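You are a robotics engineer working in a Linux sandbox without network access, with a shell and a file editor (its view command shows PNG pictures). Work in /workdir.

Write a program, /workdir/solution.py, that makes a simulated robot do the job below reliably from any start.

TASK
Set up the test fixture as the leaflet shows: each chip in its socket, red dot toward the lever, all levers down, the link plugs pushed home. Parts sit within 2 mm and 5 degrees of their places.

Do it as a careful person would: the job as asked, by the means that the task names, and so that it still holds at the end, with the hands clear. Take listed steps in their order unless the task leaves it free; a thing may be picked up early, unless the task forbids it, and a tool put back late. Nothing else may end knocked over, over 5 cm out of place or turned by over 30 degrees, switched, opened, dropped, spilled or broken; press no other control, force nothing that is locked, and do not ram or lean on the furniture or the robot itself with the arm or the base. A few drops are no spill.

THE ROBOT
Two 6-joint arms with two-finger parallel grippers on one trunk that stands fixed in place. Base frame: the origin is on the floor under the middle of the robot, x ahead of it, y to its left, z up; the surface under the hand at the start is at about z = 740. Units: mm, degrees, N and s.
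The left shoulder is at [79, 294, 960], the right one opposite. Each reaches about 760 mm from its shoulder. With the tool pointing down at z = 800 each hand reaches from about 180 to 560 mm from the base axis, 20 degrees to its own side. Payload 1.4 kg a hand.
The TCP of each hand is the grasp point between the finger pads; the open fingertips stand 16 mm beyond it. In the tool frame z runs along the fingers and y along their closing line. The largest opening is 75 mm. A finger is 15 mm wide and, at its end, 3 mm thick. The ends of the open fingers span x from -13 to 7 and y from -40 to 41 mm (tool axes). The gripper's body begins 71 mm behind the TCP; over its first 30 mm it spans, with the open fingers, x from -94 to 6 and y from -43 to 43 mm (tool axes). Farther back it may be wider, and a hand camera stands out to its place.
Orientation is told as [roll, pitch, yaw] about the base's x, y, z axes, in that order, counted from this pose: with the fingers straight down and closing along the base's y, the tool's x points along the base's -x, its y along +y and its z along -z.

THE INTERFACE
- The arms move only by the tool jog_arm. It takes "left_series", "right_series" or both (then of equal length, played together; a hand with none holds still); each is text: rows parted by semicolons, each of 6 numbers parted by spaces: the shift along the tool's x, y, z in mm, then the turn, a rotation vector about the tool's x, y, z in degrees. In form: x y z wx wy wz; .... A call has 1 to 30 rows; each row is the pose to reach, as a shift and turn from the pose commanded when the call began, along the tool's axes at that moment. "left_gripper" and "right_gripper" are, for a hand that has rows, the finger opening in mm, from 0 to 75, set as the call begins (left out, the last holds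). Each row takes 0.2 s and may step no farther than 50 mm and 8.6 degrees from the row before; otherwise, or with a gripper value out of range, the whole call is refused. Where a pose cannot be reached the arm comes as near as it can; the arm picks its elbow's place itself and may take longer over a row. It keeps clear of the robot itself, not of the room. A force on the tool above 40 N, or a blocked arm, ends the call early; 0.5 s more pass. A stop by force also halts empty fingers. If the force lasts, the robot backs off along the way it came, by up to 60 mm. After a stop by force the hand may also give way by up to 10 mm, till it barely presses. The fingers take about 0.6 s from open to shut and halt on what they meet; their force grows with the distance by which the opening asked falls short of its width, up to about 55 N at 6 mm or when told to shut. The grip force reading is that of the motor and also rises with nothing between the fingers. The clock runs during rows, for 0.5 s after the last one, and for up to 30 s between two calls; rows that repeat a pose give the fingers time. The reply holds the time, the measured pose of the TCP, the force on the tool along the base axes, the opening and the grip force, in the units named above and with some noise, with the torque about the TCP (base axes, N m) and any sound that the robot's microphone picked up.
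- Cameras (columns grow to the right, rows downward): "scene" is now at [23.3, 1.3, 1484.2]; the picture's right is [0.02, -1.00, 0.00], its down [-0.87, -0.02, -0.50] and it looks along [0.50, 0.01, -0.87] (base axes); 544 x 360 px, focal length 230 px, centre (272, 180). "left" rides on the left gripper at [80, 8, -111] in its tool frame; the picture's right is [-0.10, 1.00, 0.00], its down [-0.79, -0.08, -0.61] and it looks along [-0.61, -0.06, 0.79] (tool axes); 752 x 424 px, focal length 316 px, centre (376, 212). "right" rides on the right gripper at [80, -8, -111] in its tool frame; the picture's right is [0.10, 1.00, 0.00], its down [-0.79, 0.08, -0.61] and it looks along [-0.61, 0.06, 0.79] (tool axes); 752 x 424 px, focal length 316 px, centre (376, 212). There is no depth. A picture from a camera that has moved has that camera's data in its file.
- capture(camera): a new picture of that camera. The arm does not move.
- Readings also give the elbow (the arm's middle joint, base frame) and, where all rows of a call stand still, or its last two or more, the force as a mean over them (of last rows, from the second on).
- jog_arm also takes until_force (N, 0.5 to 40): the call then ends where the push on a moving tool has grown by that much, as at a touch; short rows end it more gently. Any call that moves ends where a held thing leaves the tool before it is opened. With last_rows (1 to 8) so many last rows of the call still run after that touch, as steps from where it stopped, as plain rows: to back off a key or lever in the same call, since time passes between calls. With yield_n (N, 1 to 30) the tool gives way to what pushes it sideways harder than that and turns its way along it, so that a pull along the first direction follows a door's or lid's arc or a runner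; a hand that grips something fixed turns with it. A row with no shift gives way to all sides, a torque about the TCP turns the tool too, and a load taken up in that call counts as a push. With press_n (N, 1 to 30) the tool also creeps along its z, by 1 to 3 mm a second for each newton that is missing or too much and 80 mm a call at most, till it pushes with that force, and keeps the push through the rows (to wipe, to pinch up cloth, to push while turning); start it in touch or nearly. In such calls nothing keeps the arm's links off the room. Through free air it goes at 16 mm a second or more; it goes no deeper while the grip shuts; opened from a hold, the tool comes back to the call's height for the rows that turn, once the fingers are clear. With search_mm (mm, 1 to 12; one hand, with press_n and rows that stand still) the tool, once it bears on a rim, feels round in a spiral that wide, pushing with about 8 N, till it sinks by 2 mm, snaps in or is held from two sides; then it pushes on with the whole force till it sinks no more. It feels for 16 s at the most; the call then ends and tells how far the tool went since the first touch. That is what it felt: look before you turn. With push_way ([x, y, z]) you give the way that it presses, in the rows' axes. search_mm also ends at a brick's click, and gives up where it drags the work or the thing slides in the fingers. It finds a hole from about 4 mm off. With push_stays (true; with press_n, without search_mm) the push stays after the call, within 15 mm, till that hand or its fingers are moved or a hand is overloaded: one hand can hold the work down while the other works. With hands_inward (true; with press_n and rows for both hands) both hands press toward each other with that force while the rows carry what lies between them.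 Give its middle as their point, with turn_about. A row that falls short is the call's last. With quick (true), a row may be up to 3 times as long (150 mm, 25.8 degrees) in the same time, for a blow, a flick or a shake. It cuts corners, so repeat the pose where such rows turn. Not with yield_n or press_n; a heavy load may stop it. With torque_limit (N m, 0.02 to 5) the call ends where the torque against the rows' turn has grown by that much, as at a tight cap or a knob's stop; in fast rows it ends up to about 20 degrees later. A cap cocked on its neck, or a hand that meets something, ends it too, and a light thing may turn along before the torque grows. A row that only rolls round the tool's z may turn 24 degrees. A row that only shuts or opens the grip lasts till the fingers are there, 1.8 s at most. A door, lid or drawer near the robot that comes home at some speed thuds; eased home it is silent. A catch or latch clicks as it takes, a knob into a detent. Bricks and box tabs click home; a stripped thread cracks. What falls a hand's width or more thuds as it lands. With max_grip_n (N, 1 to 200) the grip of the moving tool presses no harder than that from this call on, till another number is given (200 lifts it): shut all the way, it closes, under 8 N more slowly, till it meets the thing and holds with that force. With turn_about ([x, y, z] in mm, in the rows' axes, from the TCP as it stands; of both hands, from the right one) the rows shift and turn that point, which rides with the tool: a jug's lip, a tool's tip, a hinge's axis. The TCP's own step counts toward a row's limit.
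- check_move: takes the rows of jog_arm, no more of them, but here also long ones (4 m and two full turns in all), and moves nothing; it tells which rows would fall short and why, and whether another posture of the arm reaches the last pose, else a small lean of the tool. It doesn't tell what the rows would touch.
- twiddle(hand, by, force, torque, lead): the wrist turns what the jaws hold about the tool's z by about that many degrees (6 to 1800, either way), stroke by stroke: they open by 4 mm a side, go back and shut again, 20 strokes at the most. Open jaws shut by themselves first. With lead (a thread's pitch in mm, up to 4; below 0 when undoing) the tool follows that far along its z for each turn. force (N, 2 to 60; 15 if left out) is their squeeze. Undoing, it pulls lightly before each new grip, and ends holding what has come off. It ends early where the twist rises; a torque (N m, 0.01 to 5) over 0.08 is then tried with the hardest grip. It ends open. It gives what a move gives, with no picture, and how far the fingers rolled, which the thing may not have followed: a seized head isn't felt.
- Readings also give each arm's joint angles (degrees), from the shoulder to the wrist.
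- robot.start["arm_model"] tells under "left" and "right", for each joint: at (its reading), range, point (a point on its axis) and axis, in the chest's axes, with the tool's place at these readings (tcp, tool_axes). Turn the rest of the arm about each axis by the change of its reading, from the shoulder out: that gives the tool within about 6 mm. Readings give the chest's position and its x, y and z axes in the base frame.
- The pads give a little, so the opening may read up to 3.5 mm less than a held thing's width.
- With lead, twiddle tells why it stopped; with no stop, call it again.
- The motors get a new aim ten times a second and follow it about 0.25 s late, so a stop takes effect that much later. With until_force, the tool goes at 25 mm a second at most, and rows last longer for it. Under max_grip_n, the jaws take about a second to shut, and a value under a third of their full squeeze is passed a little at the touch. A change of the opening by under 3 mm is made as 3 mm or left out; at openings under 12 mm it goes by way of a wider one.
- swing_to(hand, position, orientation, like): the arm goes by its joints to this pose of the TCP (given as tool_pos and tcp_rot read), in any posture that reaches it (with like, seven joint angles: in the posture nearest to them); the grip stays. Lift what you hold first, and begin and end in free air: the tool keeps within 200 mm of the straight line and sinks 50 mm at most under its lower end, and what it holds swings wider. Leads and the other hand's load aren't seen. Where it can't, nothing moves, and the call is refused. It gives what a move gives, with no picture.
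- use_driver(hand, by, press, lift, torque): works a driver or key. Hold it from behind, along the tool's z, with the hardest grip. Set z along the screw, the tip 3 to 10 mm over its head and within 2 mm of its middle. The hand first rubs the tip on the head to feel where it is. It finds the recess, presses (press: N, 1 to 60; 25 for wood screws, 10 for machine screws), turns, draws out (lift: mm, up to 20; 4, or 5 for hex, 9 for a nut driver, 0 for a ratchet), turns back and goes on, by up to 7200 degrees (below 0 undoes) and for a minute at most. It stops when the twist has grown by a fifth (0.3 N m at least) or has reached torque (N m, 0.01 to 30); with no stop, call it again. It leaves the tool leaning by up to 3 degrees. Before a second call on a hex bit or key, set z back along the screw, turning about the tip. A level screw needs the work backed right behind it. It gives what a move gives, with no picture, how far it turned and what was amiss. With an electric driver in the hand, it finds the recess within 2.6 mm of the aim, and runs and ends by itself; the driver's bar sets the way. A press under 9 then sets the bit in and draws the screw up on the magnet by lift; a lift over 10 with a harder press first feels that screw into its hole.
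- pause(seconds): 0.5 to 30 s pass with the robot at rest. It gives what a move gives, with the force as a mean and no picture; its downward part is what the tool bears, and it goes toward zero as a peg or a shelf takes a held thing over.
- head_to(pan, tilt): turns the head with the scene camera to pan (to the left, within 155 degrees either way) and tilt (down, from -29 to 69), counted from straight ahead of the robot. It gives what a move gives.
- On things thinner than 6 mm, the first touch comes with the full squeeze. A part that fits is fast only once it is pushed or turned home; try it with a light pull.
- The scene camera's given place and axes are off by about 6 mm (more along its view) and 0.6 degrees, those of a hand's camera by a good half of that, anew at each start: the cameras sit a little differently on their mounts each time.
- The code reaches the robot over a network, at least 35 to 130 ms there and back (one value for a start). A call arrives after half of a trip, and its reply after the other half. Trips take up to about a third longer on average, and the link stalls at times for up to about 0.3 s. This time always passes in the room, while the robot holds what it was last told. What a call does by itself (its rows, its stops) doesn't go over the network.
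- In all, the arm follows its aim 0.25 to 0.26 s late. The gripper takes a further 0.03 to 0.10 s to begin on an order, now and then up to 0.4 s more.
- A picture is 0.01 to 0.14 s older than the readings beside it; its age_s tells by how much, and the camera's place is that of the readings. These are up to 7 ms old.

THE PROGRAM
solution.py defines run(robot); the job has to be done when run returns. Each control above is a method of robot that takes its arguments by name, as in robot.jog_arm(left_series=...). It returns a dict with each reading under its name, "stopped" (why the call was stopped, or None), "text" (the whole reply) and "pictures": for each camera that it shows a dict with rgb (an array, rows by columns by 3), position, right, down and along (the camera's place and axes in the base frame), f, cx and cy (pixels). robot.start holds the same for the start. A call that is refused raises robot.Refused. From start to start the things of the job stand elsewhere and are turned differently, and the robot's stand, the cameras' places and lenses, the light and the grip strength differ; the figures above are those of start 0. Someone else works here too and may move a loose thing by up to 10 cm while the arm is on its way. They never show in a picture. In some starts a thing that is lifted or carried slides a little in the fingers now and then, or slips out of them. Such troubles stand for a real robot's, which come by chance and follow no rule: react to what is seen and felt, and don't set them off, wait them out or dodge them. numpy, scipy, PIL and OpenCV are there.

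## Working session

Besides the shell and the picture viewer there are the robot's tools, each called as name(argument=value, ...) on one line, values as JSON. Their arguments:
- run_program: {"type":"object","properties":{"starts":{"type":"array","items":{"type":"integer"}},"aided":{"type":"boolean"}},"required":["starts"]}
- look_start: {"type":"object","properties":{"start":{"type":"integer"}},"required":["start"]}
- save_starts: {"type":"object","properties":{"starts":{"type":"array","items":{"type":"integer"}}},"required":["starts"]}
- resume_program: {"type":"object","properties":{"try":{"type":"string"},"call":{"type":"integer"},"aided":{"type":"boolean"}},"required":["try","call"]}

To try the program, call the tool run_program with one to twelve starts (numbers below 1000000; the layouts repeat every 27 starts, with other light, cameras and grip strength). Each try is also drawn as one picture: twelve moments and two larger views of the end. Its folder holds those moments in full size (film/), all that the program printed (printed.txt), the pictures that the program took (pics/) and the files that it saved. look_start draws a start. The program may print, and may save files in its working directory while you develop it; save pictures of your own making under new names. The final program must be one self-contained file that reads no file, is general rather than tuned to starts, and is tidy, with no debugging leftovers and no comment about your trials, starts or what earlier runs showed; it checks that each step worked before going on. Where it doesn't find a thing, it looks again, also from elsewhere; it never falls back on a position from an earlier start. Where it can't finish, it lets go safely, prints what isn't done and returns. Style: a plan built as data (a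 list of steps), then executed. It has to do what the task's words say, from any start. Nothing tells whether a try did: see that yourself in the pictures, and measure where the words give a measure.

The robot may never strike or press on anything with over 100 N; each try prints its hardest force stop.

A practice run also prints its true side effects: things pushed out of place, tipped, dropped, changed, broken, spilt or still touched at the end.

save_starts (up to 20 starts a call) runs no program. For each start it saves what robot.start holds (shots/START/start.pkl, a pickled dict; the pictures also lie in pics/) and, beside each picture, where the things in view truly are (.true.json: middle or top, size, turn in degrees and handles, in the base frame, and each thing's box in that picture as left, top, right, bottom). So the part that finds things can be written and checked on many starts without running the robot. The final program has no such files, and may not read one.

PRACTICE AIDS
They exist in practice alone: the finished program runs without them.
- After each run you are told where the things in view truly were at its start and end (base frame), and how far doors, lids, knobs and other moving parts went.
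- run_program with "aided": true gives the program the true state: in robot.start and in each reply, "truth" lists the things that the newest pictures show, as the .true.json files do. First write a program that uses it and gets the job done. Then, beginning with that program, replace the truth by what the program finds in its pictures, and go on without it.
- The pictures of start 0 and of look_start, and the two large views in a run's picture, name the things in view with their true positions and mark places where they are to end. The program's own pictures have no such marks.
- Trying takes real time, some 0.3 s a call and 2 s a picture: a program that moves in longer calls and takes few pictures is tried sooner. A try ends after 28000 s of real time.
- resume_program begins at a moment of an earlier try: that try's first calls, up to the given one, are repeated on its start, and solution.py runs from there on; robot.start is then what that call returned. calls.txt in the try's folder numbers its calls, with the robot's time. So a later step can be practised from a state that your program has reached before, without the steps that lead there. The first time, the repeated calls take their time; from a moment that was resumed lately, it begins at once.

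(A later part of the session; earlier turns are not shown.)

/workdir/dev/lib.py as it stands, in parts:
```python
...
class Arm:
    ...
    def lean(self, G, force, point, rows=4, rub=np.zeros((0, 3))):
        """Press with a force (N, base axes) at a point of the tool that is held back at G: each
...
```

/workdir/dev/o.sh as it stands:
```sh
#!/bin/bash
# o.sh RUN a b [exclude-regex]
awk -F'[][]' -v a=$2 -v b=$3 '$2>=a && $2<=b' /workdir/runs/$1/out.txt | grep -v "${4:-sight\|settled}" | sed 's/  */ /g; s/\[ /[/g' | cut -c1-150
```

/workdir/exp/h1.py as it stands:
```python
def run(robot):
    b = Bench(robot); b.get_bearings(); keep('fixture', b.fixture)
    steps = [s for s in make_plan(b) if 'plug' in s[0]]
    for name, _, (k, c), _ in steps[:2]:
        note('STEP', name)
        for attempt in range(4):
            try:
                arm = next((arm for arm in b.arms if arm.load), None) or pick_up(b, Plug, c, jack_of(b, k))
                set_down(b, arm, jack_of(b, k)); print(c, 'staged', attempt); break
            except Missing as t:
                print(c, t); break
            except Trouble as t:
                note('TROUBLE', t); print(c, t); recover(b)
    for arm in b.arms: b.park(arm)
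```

run_program(starts=[55,72,76,79,78,80,69,66])

```text
start 55: the program ran to its end; ended at 347 s after 144 calls; force stops 0; side effects: none; picture: runs/025_start55/film.png
truly, at the start (base frame, mm): white chip middle [493.0, 313.0, 755.0], turned -92.0 degrees; purple chip middle [415.0, 363.0, 755.0], turned 88.0 degrees; grey chip middle [491.0, 265.0, 755.0], turned -92.0 degrees; purple chip middle [411.0, 268.0, 755.0], turned -92.0 degrees; white chip middle [413.0, 315.0, 755.0], turned 88.0 degrees; grey chip middle [495.0, 361.0, 755.0], turned -92.0 degrees; red link plug middle [629.0, 48.0, 746.0], turned -40.0 degrees; yellow link plug middle [528.0, -332.0, 746.0], turned -174.0 degrees; blue link plug middle [558.0, -190.0, 746.0], turned 27.0 degrees; white link plug middle [384.0, -103.0, 746.0], turned 159.0 degrees; socket six lever middle [454.0, -81.0, 801.0], turned to 0.0 degrees (shut 90.0, open 0.0); socket five lever middle [454.0, -31.0, 801.0], turned to 0.0 degrees (shut 90.0, open 0.0); socket four lever middle [454.0, 19.0, 801.0], turned to 0.0 degrees (shut 90.0, open 0.0); socket three lever middle [454.0, 69.0, 801.0], turned to 0.0 degrees (shut 90.0, open 0.0); socket two lever middle [454.0, 119.0, 801.0], turned to 0.0 degrees (shut 90.0, open 0.0); socket one lever middle [454.0, 169.0, 801.0], turned to 0.0 degrees (shut 90.0, open 0.0)
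truly, at the end (base frame, mm): white chip middle [493.0, 313.0, 755.0], turned -92.0 degrees; purple chip middle [415.0, 363.0, 755.0], turned 88.0 degrees; grey chip middle [491.0, 265.0, 755.0], turned -92.0 degrees; purple chip middle [411.0, 268.0, 755.0], turned -92.0 degrees; white chip middle [413.0, 315.0, 755.0], turned 88.0 degrees; grey chip middle [495.0, 361.0, 755.0], turned -92.0 degrees; red link plug middle [617.0, 12.0, 746.0], turned -23.0 degrees; yellow link plug middle [528.0, -332.0, 746.0], turned -174.0 degrees; blue link plug middle [341.0, 91.0, 746.0], turned 165.0 degrees; white link plug middle [384.0, -103.0, 746.0], turned 159.0 degrees; chip rest middle [453.0, 314.0, 748.0], turned -92.0 degrees; plug holder middle [490.0, -250.0, 751.0], turned -90.0 degrees; socket three lever middle [454.0, 69.0, 801.0], turned to 0.0 degrees (shut 90.0, open 0.0)
truly, parts that move: socket six lever turns from 90 (shut) to 0 (open) degrees: 0 at the start, 0 to 0 on the way, 0 at the end; socket five lever turns from 90 (shut) to 0 (open) degrees: 0 at the start, 0 to 0 on the way, 0 at the end; socket four lever turns from 90 (shut) to 0 (open) degrees: 0 at the start, 0 to 0 on the way, 0 at the end; socket three lever turns from 90 (shut) to 0 (open) degrees: 0 at the start, 0 to 0 on the way, 0 at the end; socket two lever turns from 90 (shut) to 0 (open) degrees: 0 at the start, 0 to 0 on the way, 0 at the end; socket one lever turns from 90 (shut) to 0 (open) degrees: 0 at the start, 0 to 0 on the way, 0 at the end
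red the red plug is not in the hand
red the red plug is not in the hand
red the red plug is not where it was
red the red plug is not in the hand
blue staged 0

start 72: the program ran to its end; ended at 523 s after 197 calls; force stops 0; side effects: none; picture: runs/025_start72/film.png
truly, at the start (base frame, mm): white chip middle [630.0, 332.0, 755.0], turned -81.0 degrees; purple chip middle [544.0, 368.0, 755.0], turned 99.0 degrees; grey chip middle [637.0, 285.0, 755.0], turned -81.0 degrees; purple chip middle [558.0, 273.0, 755.0], turned -81.0 degrees; white chip middle [551.0, 320.0, 755.0], turned 99.0 degrees; grey chip middle [623.0, 380.0, 755.0], turned -81.0 degrees; red link plug middle [653.0, -295.0, 746.0], turned 13.0 degrees; yellow link plug middle [631.0, -7.0, 746.0], turned -36.0 degrees; blue link plug middle [331.0, -78.0, 746.0], turned -143.0 degrees; white link plug middle [438.0, -156.0, 746.0], turned -105.0 degrees; socket six lever middle [454.0, -81.0, 801.0], turned to 0.0 degrees (shut 90.0, open 0.0); socket five lever middle [454.0, -31.0, 801.0], turned to 0.0 degrees (shut 90.0, open 0.0); socket four lever middle [454.0, 19.0, 801.0], turned to 0.0 degrees (shut 90.0, open 0.0); socket three lever middle [454.0, 69.0, 801.0], turned to 0.0 degrees (shut 90.0, open 0.0); socket two lever middle [454.0, 119.0, 801.0], turned to 0.0 degrees (shut 90.0, open 0.0); socket one lever middle [454.0, 169.0, 801.0], turned to 0.0 degrees (shut 90.0, open 0.0)
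truly, at the end (base frame, mm): white chip middle [630.0, 332.0, 755.0], turned -81.0 degrees; purple chip middle [544.0, 368.0, 755.0], turned 99.0 degrees; grey chip middle [637.0, 285.0, 755.0], turned -81.0 degrees; purple chip middle [558.0, 273.0, 755.0], turned -81.0 degrees; white chip middle [551.0, 320.0, 755.0], turned 99.0 degrees; grey chip middle [623.0, 380.0, 755.0], turned -81.0 degrees; red link plug middle [364.0, 13.0, 746.0], turned 152.0 degrees; yellow link plug middle [350.0, -167.0, 746.0], turned -4.0 degrees; blue link plug middle [331.0, -78.0, 746.0], turned -143.0 degrees; white link plug middle [438.0, -156.0, 746.0], turned -105.0 degrees; plug holder middle [490.0, -250.0, 751.0], turned -90.0 degrees; chip rest middle [590.0, 326.0, 748.0], turned -81.0 degrees
truly, parts that move: socket six lever turns from 90 (shut) to 0 (open) degrees: 0 at the start, 0 to 0 on the way, 0 at the end; socket five lever turns from 90 (shut) to 0 (open) degrees: 0 at the start, 0 to 0 on the way, 0 at the end; socket four lever turns from 90 (shut) to 0 (open) degrees: 0 at the start, 0 to 0 on the way, 0 at the end; socket three lever turns from 90 (shut) to 0 (open) degrees: 0 at the start, 0 to 0 on the way, 0 at the end; socket two lever turns from 90 (shut) to 0 (open) degrees: 0 at the start, 0 to 0 on the way, 0 at the end; socket one lever turns from 90 (shut) to 0 (open) degrees: 0 at the start, 0 to 0 on the way, 0 at the end
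red there is no room to set the red plug down
red staged 1
yellow the yellow plug is not in the hand
yellow staged 1

start 76: the program ran to its end; ended at 282 s after 119 calls; force stops 0; side effects: none; picture: runs/025_start76/film.png
truly, at the start (base frame, mm): white chip middle [448.0, 255.0, 755.0], turned -96.0 degrees; purple chip middle [373.0, 311.0, 755.0], turned 84.0 degrees; grey chip middle [443.0, 207.0, 755.0], turned -96.0 degrees; purple chip middle [363.0, 215.0, 755.0], turned -96.0 degrees; white chip middle [368.0, 263.0, 755.0], turned 84.0 degrees; grey chip middle [452.0, 303.0, 755.0], turned -96.0 degrees; red link plug middle [622.0, -301.0, 746.0], turned 104.0 degrees; yellow link plug middle [644.0, -188.0, 746.0], turned 26.0 degrees; blue link plug middle [671.0, 0.0, 746.0], turned -98.0 degrees; white link plug middle [699.0, -422.0, 746.0], turned -168.0 degrees; chip rest middle [408.0, 259.0, 748.0], turned -96.0 degrees; socket one lever middle [454.0, 69.0, 801.0], turned to 0.0 degrees (shut 90.0, open 0.0); socket two lever middle [454.0, 19.0, 801.0], turned to 0.0 degrees (shut 90.0, open 0.0); socket three lever middle [454.0, -31.0, 801.0], turned to 0.0 degrees (shut 90.0, open 0.0); plug holder middle [490.0, -350.0, 751.0], turned -90.0 degrees; socket six lever middle [454.0, -181.0, 801.0], turned to 0.0 degrees (shut 90.0, open 0.0)
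truly, at the end (base frame, mm): white chip middle [448.0, 255.0, 755.0], turned -96.0 degrees; purple chip middle [373.0, 311.0, 755.0], turned 84.0 degrees; grey chip middle [443.0, 207.0, 755.0], turned -96.0 degrees; purple chip middle [363.0, 215.0, 755.0], turned -96.0 degrees; white chip middle [368.0, 263.0, 755.0], turned 84.0 degrees; grey chip middle [452.0, 303.0, 755.0], turned -96.0 degrees; red link plug middle [622.0, -301.0, 746.0], turned 104.0 degrees; yellow link plug middle [644.0, -188.0, 746.0], turned 26.0 degrees; blue link plug middle [371.0, 131.0, 746.0], turned -21.0 degrees; white link plug middle [345.0, -181.0, 746.0], turned -5.0 degrees; plug holder middle [490.0, -350.0, 751.0], turned -90.0 degrees; chip rest middle [408.0, 259.0, 748.0], turned -96.0 degrees; socket six lever middle [454.0, -181.0, 801.0], turned to 0.0 degrees (shut 90.0, open 0.0); socket five lever middle [454.0, -131.0, 801.0], turned to 0.0 degrees (shut 90.0, open 0.0); socket four lever middle [454.0, -82.0, 801.0], turned to 0.0 degrees (shut 90.0, open 0.0); socket one lever middle [454.0, 69.0, 801.0], turned to 0.0 degrees (shut 90.0, open 0.0)
truly, parts that move: socket one lever turns from 90 (shut) to 0 (open) degrees: 0 at the start, 0 to 0 on the way, 0 at the end; socket two lever turns from 90 (shut) to 0 (open) degrees: 0 at the start, 0 to 0 on the way, 0 at the end; socket three lever turns from 90 (shut) to 0 (open) degrees: 0 at the start, 0 to 0 on the way, 0 at the end; socket six lever turns from 90 (shut) to 0 (open) degrees: 0 at the start, 0 to 0 on the way, 0 at the end; socket five lever turns from 90 (shut) to 0 (open) degrees: 0 at the start, 0 to 0 on the way, 0 at the end; socket four lever turns from 90 (shut) to 0 (open) degrees: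 0 at the start, 0 to 0 on the way, 0 at the end
white staged 0
blue staged 0

start 79: the program ran to its end; ended at 254 s after 103 calls; force stops 0; side effects: none; picture: runs/025_start79/film.png
truly, at the start (base frame, mm): white chip middle [191.0, 548.0, 755.0], turned -16.0 degrees; grey chip middle [237.0, 534.0, 755.0], turned -16.0 degrees; purple chip middle [214.0, 458.0, 755.0], turned -16.0 degrees; red link plug middle [324.0, 173.0, 746.0], turned 73.0 degrees; yellow link plug middle [663.0, 154.0, 747.0], turned -139.0 degrees; blue link plug middle [470.0, 431.0, 746.0], turned 122.0 degrees; white link plug middle [465.0, 85.0, 746.0], turned -106.0 degrees; socket one lever middle [273.0, 369.0, 801.0], turned to 0.0 degrees (shut 90.0, open 0.0); socket two lever middle [308.0, 334.0, 801.0], turned to 0.0 degrees (shut 90.0, open 0.0); socket three lever middle [343.0, 299.0, 801.0], turned to 0.0 degrees (shut 90.0, open 0.0); socket four lever middle [379.0, 263.0, 801.0], turned to 0.0 degrees (shut 90.0, open 0.0); chip rest middle [179.0, 510.0, 748.0], turned -16.0 degrees; socket five lever middle [414.0, 228.0, 801.0], turned to 0.0 degrees (shut 90.0, open 0.0); plug holder middle [651.0, 100.0, 751.0], turned -56.0 degrees
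truly, at the end (base frame, mm): white chip middle [191.0, 548.0, 755.0], turned -16.0 degrees; grey chip middle [237.0, 534.0, 755.0], turned -16.0 degrees; purple chip middle [214.0, 458.0, 755.0], turned -16.0 degrees; red link plug middle [324.0, 173.0, 746.0], turned 73.0 degrees; yellow link plug middle [509.0, 437.0, 746.0], turned -150.0 degrees; blue link plug middle [380.0, 566.0, 746.0], turned 46.0 degrees; white link plug middle [465.0, 85.0, 746.0], turned -106.0 degrees; socket three lever middle [343.0, 299.0, 801.0], turned to 0.0 degrees (shut 90.0, open 0.0); socket four lever middle [379.0, 263.0, 801.0], turned to 0.0 degrees (shut 90.0, open 0.0); socket five lever middle [414.0, 228.0, 801.0], turned to 0.0 degrees (shut 90.0, open 0.0); chip rest middle [179.0, 510.0, 748.0], turned -16.0 degrees; leaflet middle [689.0, 461.0, 873.0], turned -57.0 degrees
truly, parts that move: socket one lever turns from 90 (shut) to 0 (open) degrees: 0 at the start, 0 to 0 on the way, 0 at the end; socket two lever turns from 90 (shut) to 0 (open) degrees: 0 at the start, 0 to 0 on the way, 0 at the end; socket three lever turns from 90 (shut) to 0 (open) degrees: 0 at the start, 0 to 0 on the way, 0 at the end; socket four lever turns from 90 (shut) to 0 (open) degrees: 0 at the start, 0 to 0 on the way, 0 at the end; socket five lever turns from 90 (shut) to 0 (open) degrees: 0 at the start, 0 to 0 on the way, 0 at the end; socket six lever turns from 90 (shut) to 0 (open) degrees: 0 at the start, 0 to 0 on the way, 0 at the end
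blue staged 0
yellow staged 0

start 78: the program ran to its end; ended at 282 s after 122 calls; force stops 0; side effects: none; picture: runs/025_start78/film.png
truly, at the start (base frame, mm): white chip middle [499.0, 463.0, 755.0], turned -86.0 degrees; purple chip middle [415.0, 505.0, 755.0], turned 94.0 degrees; purple chip middle [423.0, 409.0, 755.0], turned -86.0 degrees; white chip middle [419.0, 457.0, 755.0], turned 94.0 degrees; grey chip middle [495.0, 511.0, 755.0], turned -86.0 degrees; red link plug middle [475.0, -243.0, 746.0], turned 38.0 degrees; yellow link plug middle [366.0, -83.0, 746.0], turned 81.0 degrees; blue link plug middle [622.0, -102.0, 746.0], turned -110.0 degrees; white link plug middle [648.0, 53.0, 746.0], turned -14.0 degrees; socket one lever middle [454.0, 269.0, 801.0], turned to 0.0 degrees (shut 90.0, open 0.0); socket two lever middle [454.0, 219.0, 801.0], turned to 0.0 degrees (shut 90.0, open 0.0); socket three lever middle [454.0, 169.0, 801.0], turned to 0.0 degrees (shut 90.0, open 0.0); chip rest middle [459.0, 460.0, 748.0], turned -86.0 degrees; socket four lever middle [454.0, 119.0, 801.0], turned to 0.0 degrees (shut 90.0, open 0.0); socket five lever middle [454.0, 69.0, 801.0], turned to 0.0 degrees (shut 90.0, open 0.0); plug holder middle [490.0, -150.0, 751.0], turned -90.0 degrees
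truly, at the end (base frame, mm): white chip middle [499.0, 463.0, 755.0], turned -86.0 degrees; purple chip middle [415.0, 505.0, 755.0], turned 94.0 degrees; grey chip middle [502.0, 415.0, 755.0], turned -86.0 degrees; purple chip middle [423.0, 409.0, 755.0], turned -86.0 degrees; white chip middle [419.0, 457.0, 755.0], turned 94.0 degrees; grey chip middle [495.0, 511.0, 755.0], turned -86.0 degrees; red link plug middle [475.0, -243.0, 746.0], turned 38.0 degrees; yellow link plug middle [366.0, -83.0, 746.0], turned 81.0 degrees; blue link plug middle [366.0, 143.0, 746.0], turned -16.0 degrees; white link plug middle [342.0, 228.0, 746.0], turned 165.0 degrees; socket one lever middle [454.0, 269.0, 801.0], turned to 0.0 degrees (shut 90.0, open 0.0); chip rest middle [459.0, 460.0, 748.0], turned -86.0 degrees; socket two lever middle [454.0, 219.0, 801.0], turned to 0.0 degrees (shut 90.0, open 0.0); socket three lever middle [454.0, 169.0, 801.0], turned to 0.0 degrees (shut 90.0, open 0.0); socket four lever middle [454.0, 119.0, 801.0], turned to 0.0 degrees (shut 90.0, open 0.0); plug holder middle [490.0, -150.0, 751.0], turned -90.0 degrees
truly, parts that move: socket one lever turns from 90 (shut) to 0 (open) degrees: 0 at the start, 0 to 0 on the way, 0 at the end; socket two lever turns from 90 (shut) to 0 (open) degrees: 0 at the start, 0 to 0 on the way, 0 at the end; socket three lever turns from 90 (shut) to 0 (open) degrees: 0 at the start, 0 to 0 on the way, 0 at the end; socket four lever turns from 90 (shut) to 0 (open) degrees: 0 at the start, 0 to 0 on the way, 0 at the end; socket five lever turns from 90 (shut) to 0 (open) degrees: 0 at the start, 0 to 0 on the way, 0 at the end; socket six lever turns from 90 (shut) to 0 (open) degrees: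 0 at the start, 0 to 0 on the way, 0 at the end
white the white plug is not where it was
white staged 1
blue staged 0

start 80: the program ran to its end; ended at 376 s after 132 calls; force stops 0; side effects: none; picture: runs/025_start80/film.png
truly, at the start (base frame, mm): white chip middle [641.0, 285.0, 755.0], turned -83.0 degrees; purple chip middle [555.0, 323.0, 755.0], turned 97.0 degrees; grey chip middle [647.0, 238.0, 755.0], turned -83.0 degrees; purple chip middle [568.0, 228.0, 755.0], turned -83.0 degrees; white chip middle [561.0, 275.0, 755.0], turned 97.0 degrees; grey chip middle [635.0, 333.0, 755.0], turned -83.0 degrees; red link plug middle [403.0, -379.0, 746.0], turned 172.0 degrees; yellow link plug middle [658.0, -29.0, 746.0], turned -38.0 degrees; blue link plug middle [634.0, -196.0, 746.0], turned 44.0 degrees; white link plug middle [322.0, -45.0, 746.0], turned -80.0 degrees; socket five lever middle [454.0, -81.0, 801.0], turned to 0.0 degrees (shut 90.0, open 0.0); socket six lever middle [454.0, -131.0, 801.0], turned to 0.0 degrees (shut 90.0, open 0.0); socket four lever middle [454.0, -31.0, 801.0], turned to 0.0 degrees (shut 90.0, open 0.0); socket three lever middle [454.0, 19.0, 801.0], turned to 0.0 degrees (shut 90.0, open 0.0); socket two lever middle [454.0, 69.0, 801.0], turned to 0.0 degrees (shut 90.0, open 0.0); socket one lever middle [454.0, 119.0, 801.0], turned to 0.0 degrees (shut 90.0, open 0.0)
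truly, at the end (base frame, mm): white chip middle [641.0, 285.0, 755.0], turned -83.0 degrees; purple chip middle [555.0, 323.0, 755.0], turned 97.0 degrees; grey chip middle [647.0, 238.0, 755.0], turned -83.0 degrees; purple chip middle [568.0, 228.0, 755.0], turned -83.0 degrees; white chip middle [561.0, 275.0, 755.0], turned 97.0 degrees; grey chip middle [635.0, 333.0, 755.0], turned -83.0 degrees; red link plug middle [403.0, -379.0, 746.0], turned 172.0 degrees; yellow link plug middle [368.0, 232.0, 746.0], turned -15.0 degrees; blue link plug middle [634.0, -196.0, 746.0], turned 44.0 degrees; white link plug middle [322.0, -45.0, 746.0], turned -80.0 degrees; plug holder middle [490.0, -300.0, 751.0], turned -90.0 degrees; socket six lever middle [454.0, -131.0, 801.0], turned to 0.0 degrees (shut 90.0, open 0.0); socket one lever middle [454.0, 119.0, 801.0], turned to 0.0 degrees (shut 90.0, open 0.0); socket five lever middle [454.0, -81.0, 801.0], turned to 0.0 degrees (shut 90.0, open 0.0); chip rest middle [601.0, 280.0, 748.0], turned -83.0 degrees; socket two lever middle [454.0, 69.0, 801.0], turned to 0.0 degrees (shut 90.0, open 0.0)
truly, parts that move: socket five lever turns from 90 (shut) to 0 (open) degrees: 0 at the start, 0 to 0 on the way, 0 at the end; socket six lever turns from 90 (shut) to 0 (open) degrees: 0 at the start, 0 to 0 on the way, 0 at the end; socket four lever turns from 90 (shut) to 0 (open) degrees: 0 at the start, 0 to 0 on the way, 0 at the end; socket three lever turns from 90 (shut) to 0 (open) degrees: 0 at the start, 0 to 0 on the way, 0 at the end; socket two lever turns from 90 (shut) to 0 (open) degrees: 0 at the start, 0 to 0 on the way, 0 at the end; socket one lever turns from 90 (shut) to 0 (open) degrees: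 0 at the start, 0 to 0 on the way, 0 at the end
yellow the yellow plug is not where it was
yellow staged 1
blue the blue plug is not where it was
blue the blue plug is not where it was
blue the blue plug is not where it was
blue the blue plug is not where it was

start 69: the program ran to its end; ended at 290 s after 121 calls; force stops 0; side effects: none; picture: runs/025_start69/film.png
truly, at the start (base frame, mm): white chip middle [601.0, 167.0, 755.0], turned -106.0 degrees; purple chip middle [537.0, 235.0, 755.0], turned 74.0 degrees; grey chip middle [588.0, 121.0, 755.0], turned -106.0 degrees; purple chip middle [511.0, 143.0, 755.0], turned -106.0 degrees; white chip middle [524.0, 189.0, 755.0], turned 74.0 degrees; grey chip middle [614.0, 213.0, 755.0], turned -106.0 degrees; red link plug middle [397.0, -337.0, 746.0], turned -63.0 degrees; yellow link plug middle [678.0, -332.0, 746.0], turned -113.0 degrees; blue link plug middle [734.0, -424.0, 746.0], turned -10.0 degrees; white link plug middle [616.0, -299.0, 746.0], turned 163.0 degrees; plug holder middle [490.0, -400.0, 751.0], turned -90.0 degrees; socket five lever middle [454.0, -181.0, 801.0], turned to 0.0 degrees (shut 90.0, open 0.0); socket four lever middle [454.0, -131.0, 801.0], turned to 0.0 degrees (shut 90.0, open 0.0); chip rest middle [563.0, 178.0, 748.0], turned -106.0 degrees
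truly, at the end (base frame, mm): white chip middle [601.0, 167.0, 755.0], turned -106.0 degrees; purple chip middle [537.0, 235.0, 755.0], turned 74.0 degrees; grey chip middle [588.0, 121.0, 755.0], turned -106.0 degrees; purple chip middle [511.0, 143.0, 755.0], turned -106.0 degrees; white chip middle [524.0, 189.0, 755.0], turned 74.0 degrees; grey chip middle [614.0, 213.0, 755.0], turned -106.0 degrees; red link plug middle [397.0, -337.0, 746.0], turned -63.0 degrees; yellow link plug middle [399.0, 106.0, 746.0], turned -30.0 degrees; blue link plug middle [782.0, -410.0, 746.0], turned 39.0 degrees; white link plug middle [616.0, -299.0, 746.0], turned 163.0 degrees; socket six lever middle [454.0, -231.0, 801.0], turned to 0.0 degrees (shut 90.0, open 0.0); plug holder middle [490.0, -400.0, 751.0], turned -90.0 degrees; socket five lever middle [454.0, -181.0, 801.0], turned to 0.0 degrees (shut 90.0, open 0.0); socket four lever middle [454.0, -131.0, 801.0], turned to 0.0 degrees (shut 90.0, open 0.0); socket three lever middle [454.0, -81.0, 801.0], turned to 0.0 degrees (shut 90.0, open 0.0); chip rest middle [563.0, 178.0, 748.0], turned -106.0 degrees
truly, parts that move: socket five lever turns from 90 (shut) to 0 (open) degrees: 0 at the start, 0 to 0 on the way, 0 at the end; socket four lever turns from 90 (shut) to 0 (open) degrees: 0 at the start, 0 to 0 on the way, 0 at the end; socket three lever turns from 90 (shut) to 0 (open) degrees: 0 at the start, 0 to 0 on the way, 0 at the end; socket two lever turns from 90 (shut) to 0 (open) degrees: 0 at the start, 0 to 0 on the way, 0 at the end; socket one lever turns from 90 (shut) to 0 (open) degrees: 0 at the start, 0 to 0 on the way, 0 at the end; socket six lever turns from 90 (shut) to 0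 (open) degrees: 0 at the start, 0 to 0 on the way, 0 at the end
blue the blue plug is not in the hand
blue no hand reaches the blue plug
blue no hand reaches the blue plug
blue no hand reaches the blue plug
yellow staged 0

start 66: the program ran to its end; ended at 936 s after 346 calls; force stops 0; side effects: tb link white is still touched; picture: runs/025_start66/film.png
truly, at the start (base frame, mm): white chip middle [581.0, 294.0, 755.0], turned -104.0 degrees; purple chip middle [515.0, 360.0, 755.0], turned 76.0 degrees; grey chip middle [570.0, 247.0, 755.0], turned -104.0 degrees; purple chip middle [492.0, 267.0, 755.0], turned -104.0 degrees; white chip middle [504.0, 313.0, 755.0], turned 76.0 degrees; grey chip middle [593.0, 341.0, 755.0], turned -104.0 degrees; yellow link plug middle [343.0, -328.0, 746.0], turned 123.0 degrees; blue link plug middle [320.0, -91.0, 746.0], turned -137.0 degrees; white link plug middle [661.0, -176.0, 746.0], turned -68.0 degrees; socket four lever middle [454.0, -31.0, 801.0], turned to 0.0 degrees (shut 90.0, open 0.0); socket five lever middle [454.0, -81.0, 801.0], turned to 0.0 degrees (shut 90.0, open 0.0); socket three lever middle [454.0, 19.0, 801.0], turned to 0.0 degrees (shut 90.0, open 0.0); socket six lever middle [454.0, -131.0, 801.0], turned to 0.0 degrees (shut 90.0, open 0.0); socket two lever middle [454.0, 69.0, 801.0], turned to 0.0 degrees (shut 90.0, open 0.0); socket one lever middle [454.0, 119.0, 801.0], turned to 0.0 degrees (shut 90.0, open 0.0); plug holder middle [490.0, -300.0, 751.0], turned -90.0 degrees
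truly, at the end (base frame, mm): white chip middle [581.0, 294.0, 755.0], turned -104.0 degrees; purple chip middle [515.0, 360.0, 755.0], turned 76.0 degrees; grey chip middle [570.0, 247.0, 755.0], turned -104.0 degrees; purple chip middle [492.0, 267.0, 755.0], turned -104.0 degrees; white chip middle [504.0, 313.0, 755.0], turned 76.0 degrees; grey chip middle [593.0, 341.0, 755.0], turned -104.0 degrees; red link plug middle [662.0, -341.0, 746.0], turned 169.0 degrees; yellow link plug middle [343.0, -328.0, 746.0], turned 123.0 degrees; blue link plug middle [320.0, -91.0, 746.0], turned -137.0 degrees; white link plug middle [310.0, -411.0, 1001.0], turned -116.0 degrees; plug holder middle [490.0, -300.0, 751.0], turned -90.0 degrees; chip rest middle [543.0, 304.0, 748.0], turned -104.0 degrees; socket six lever middle [454.0, -131.0, 801.0], turned to 0.0 degrees (shut 90.0, open 0.0); socket five lever middle [454.0, -81.0, 801.0], turned to 0.0 degrees (shut 90.0, open 0.0)
truly, parts that move: socket four lever turns from 90 (shut) to 0 (open) degrees: 0 at the start, 0 to 0 on the way, 0 at the end; socket five lever turns from 90 (shut) to 0 (open) degrees: 0 at the start, 0 to 0 on the way, 0 at the end; socket three lever turns from 90 (shut) to 0 (open) degrees: 0 at the start, 0 to 0 on the way, 0 at the end; socket six lever turns from 90 (shut) to 0 (open) degrees: 0 at the start, 0 to 0 on the way, 0 at the end; socket two lever turns from 90 (shut) to 0 (open) degrees: 0 at the start, 0 to 0 on the way, 0 at the end; socket one lever turns from 90 (shut) to 0 (open) degrees: 0 at the start, 0 to 0 on the way, 0 at the end
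white there is no room to set the white plug down
white there is no room to set the white plug down
white there is no room to set the white plug down
white there is no room to set the white plug down
red there is no room to set the white plug down
red there is no room to set the white plug down
red there is no room to set the white plug down
red there is no room to set the white plug down
```

```bash
cd /workdir
dev/o.sh 025_start66 0 110 'sight\|settled\|plug\|again' | cut -c1-110 | head -30; echo; dev/o.sh 025_start55 0 100 'sight\|plug [wyb]' | cut -c1-130 | tail -n +4 | head -48
```

```text
[1] mount left 0.86 [-1.6 -0.64 1.11 0.21 0.14 -0.14]
[3] mount right 1.0 [-0.58 1.02 -1.26 -0.28 0.12 0.06]
[6] fixture 0.85 [517.73 -8.56 761.36] 0.27

[29] plug red 0.93 27 [620.11 40.81 745.39] -130.66
[29] STEP red plug home in jack A
[31] plug red 0.84 56 [620.71 40.15 744.63] -128.52
[34] plug red 0.72 52 [619.98 40.4 745.16] -130.89
[34] route red 23.35 left 374 [619.98 40.4 745.16] -130.89
[39] again 0.88 52 [-0.45 -1.41 -0.21 -0.04 0.01 0.72] [627.59 51.6 746.29] True
[41] again 0.83 48 [0.46 0.4 -0.16 -0.03 0.02 -0.22] [627.64 50.95 746.34] True
[42] settled 0 [-0.2 -0.27 -0.31 0.03 0.09 -0.12]
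[44] gripped 0.0 80
[46] TROUBLE the red plug is not in the hand
[52] plug red 0.81 54 [613.9 27.34 745.58] -119.49
[52] plug red 0.34 26 [557.23 147.54 785.84] 0.77
[54] plug red 0.8 55 [613.86 26.92 744.95] -120.01
[57] plug red 0.78 43 [613.31 27.3 746.37] -118.19
[57] route red 17.85 left 374 [613.31 27.3 746.37] -118.19
[59] again 0.84 32 [-0.75 -0.19 -0.08 -0.02 0.02 -1.55] [619.95 39.33 746.43] True
[61] again 0.85 35 [-0.17 -0.05 -0.06 -0.02 0.02 -0.68] [620.13 39.42 746.44] True
[63] again 0.82 37 [0. -0. -0.08 -0.02 0.01 -0.24] [620.17 39.39 746.43] True
[64] settled 0 [-0.11 -0.87 -0.57 0.03 -0.13 -0.08]
[66] gripped 0.0 80
[68] TROUBLE the red plug is not in the hand
[74] plug red 0.89 49 [611.18 14.47 745.74] -117.36
[74] plug red 0.4 27 [596.38 24.34 785.9 ] -122.61
[76] plug red 0.49 34 [613.93 12.72 746.35] -108.2
[79] plug red 0.71 37 [610.59 14.59 746.18] -115.38
[79] TROUBLE the red plug is not where it was
[82] plug red 0.73 43 [610.93 14.62 746.21] -115.68
[82] plug red 0.3 23 [594.37 29.97 785.78] 89.48
[86] plug red 0.92 58 [611.22 13.92 745.08] -116.75
[90] plug red 0.75 40 [611.2 14.48 745.62] -115.47
[90] route red 32.97 left 368 [611.22 13.92 745.08] -116.75
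[92] again 0.89 32 [-0.85 -1.01 -0.07 0. 0. 0.01] [616.56 26.74 746.43] True
[94] again 0.94 32 [-0.16 -0.01 -0.05 0. 0.01 -0.31] [616.68 26.85 746.45] True
[96] again 0.86 31 [-0.16 -0.13 -0.04 0.01 0. 0.21] [616.6 27.08 746.46] True
[98] again 0.86 31 [-0.11 0.01 -0.07 -0.01 0. -0.25] [616.71 27.15 746.43] True
```

```bash
cd /workdir && wc -l src/*.py
```

```text
   87 src/10_geometry.py
   67 src/20_kinematics.py
  194 src/30_vision.py
  108 src/35_shapes.py
  151 src/37_things.py
  241 src/40_arm.py
  314 src/50_bench.py
  334 src/60_handling.py
   61 src/70_chips.py
   86 src/75_levers.py
  105 src/80_plugs.py
   45 src/90_plan.py
 1793 total
```

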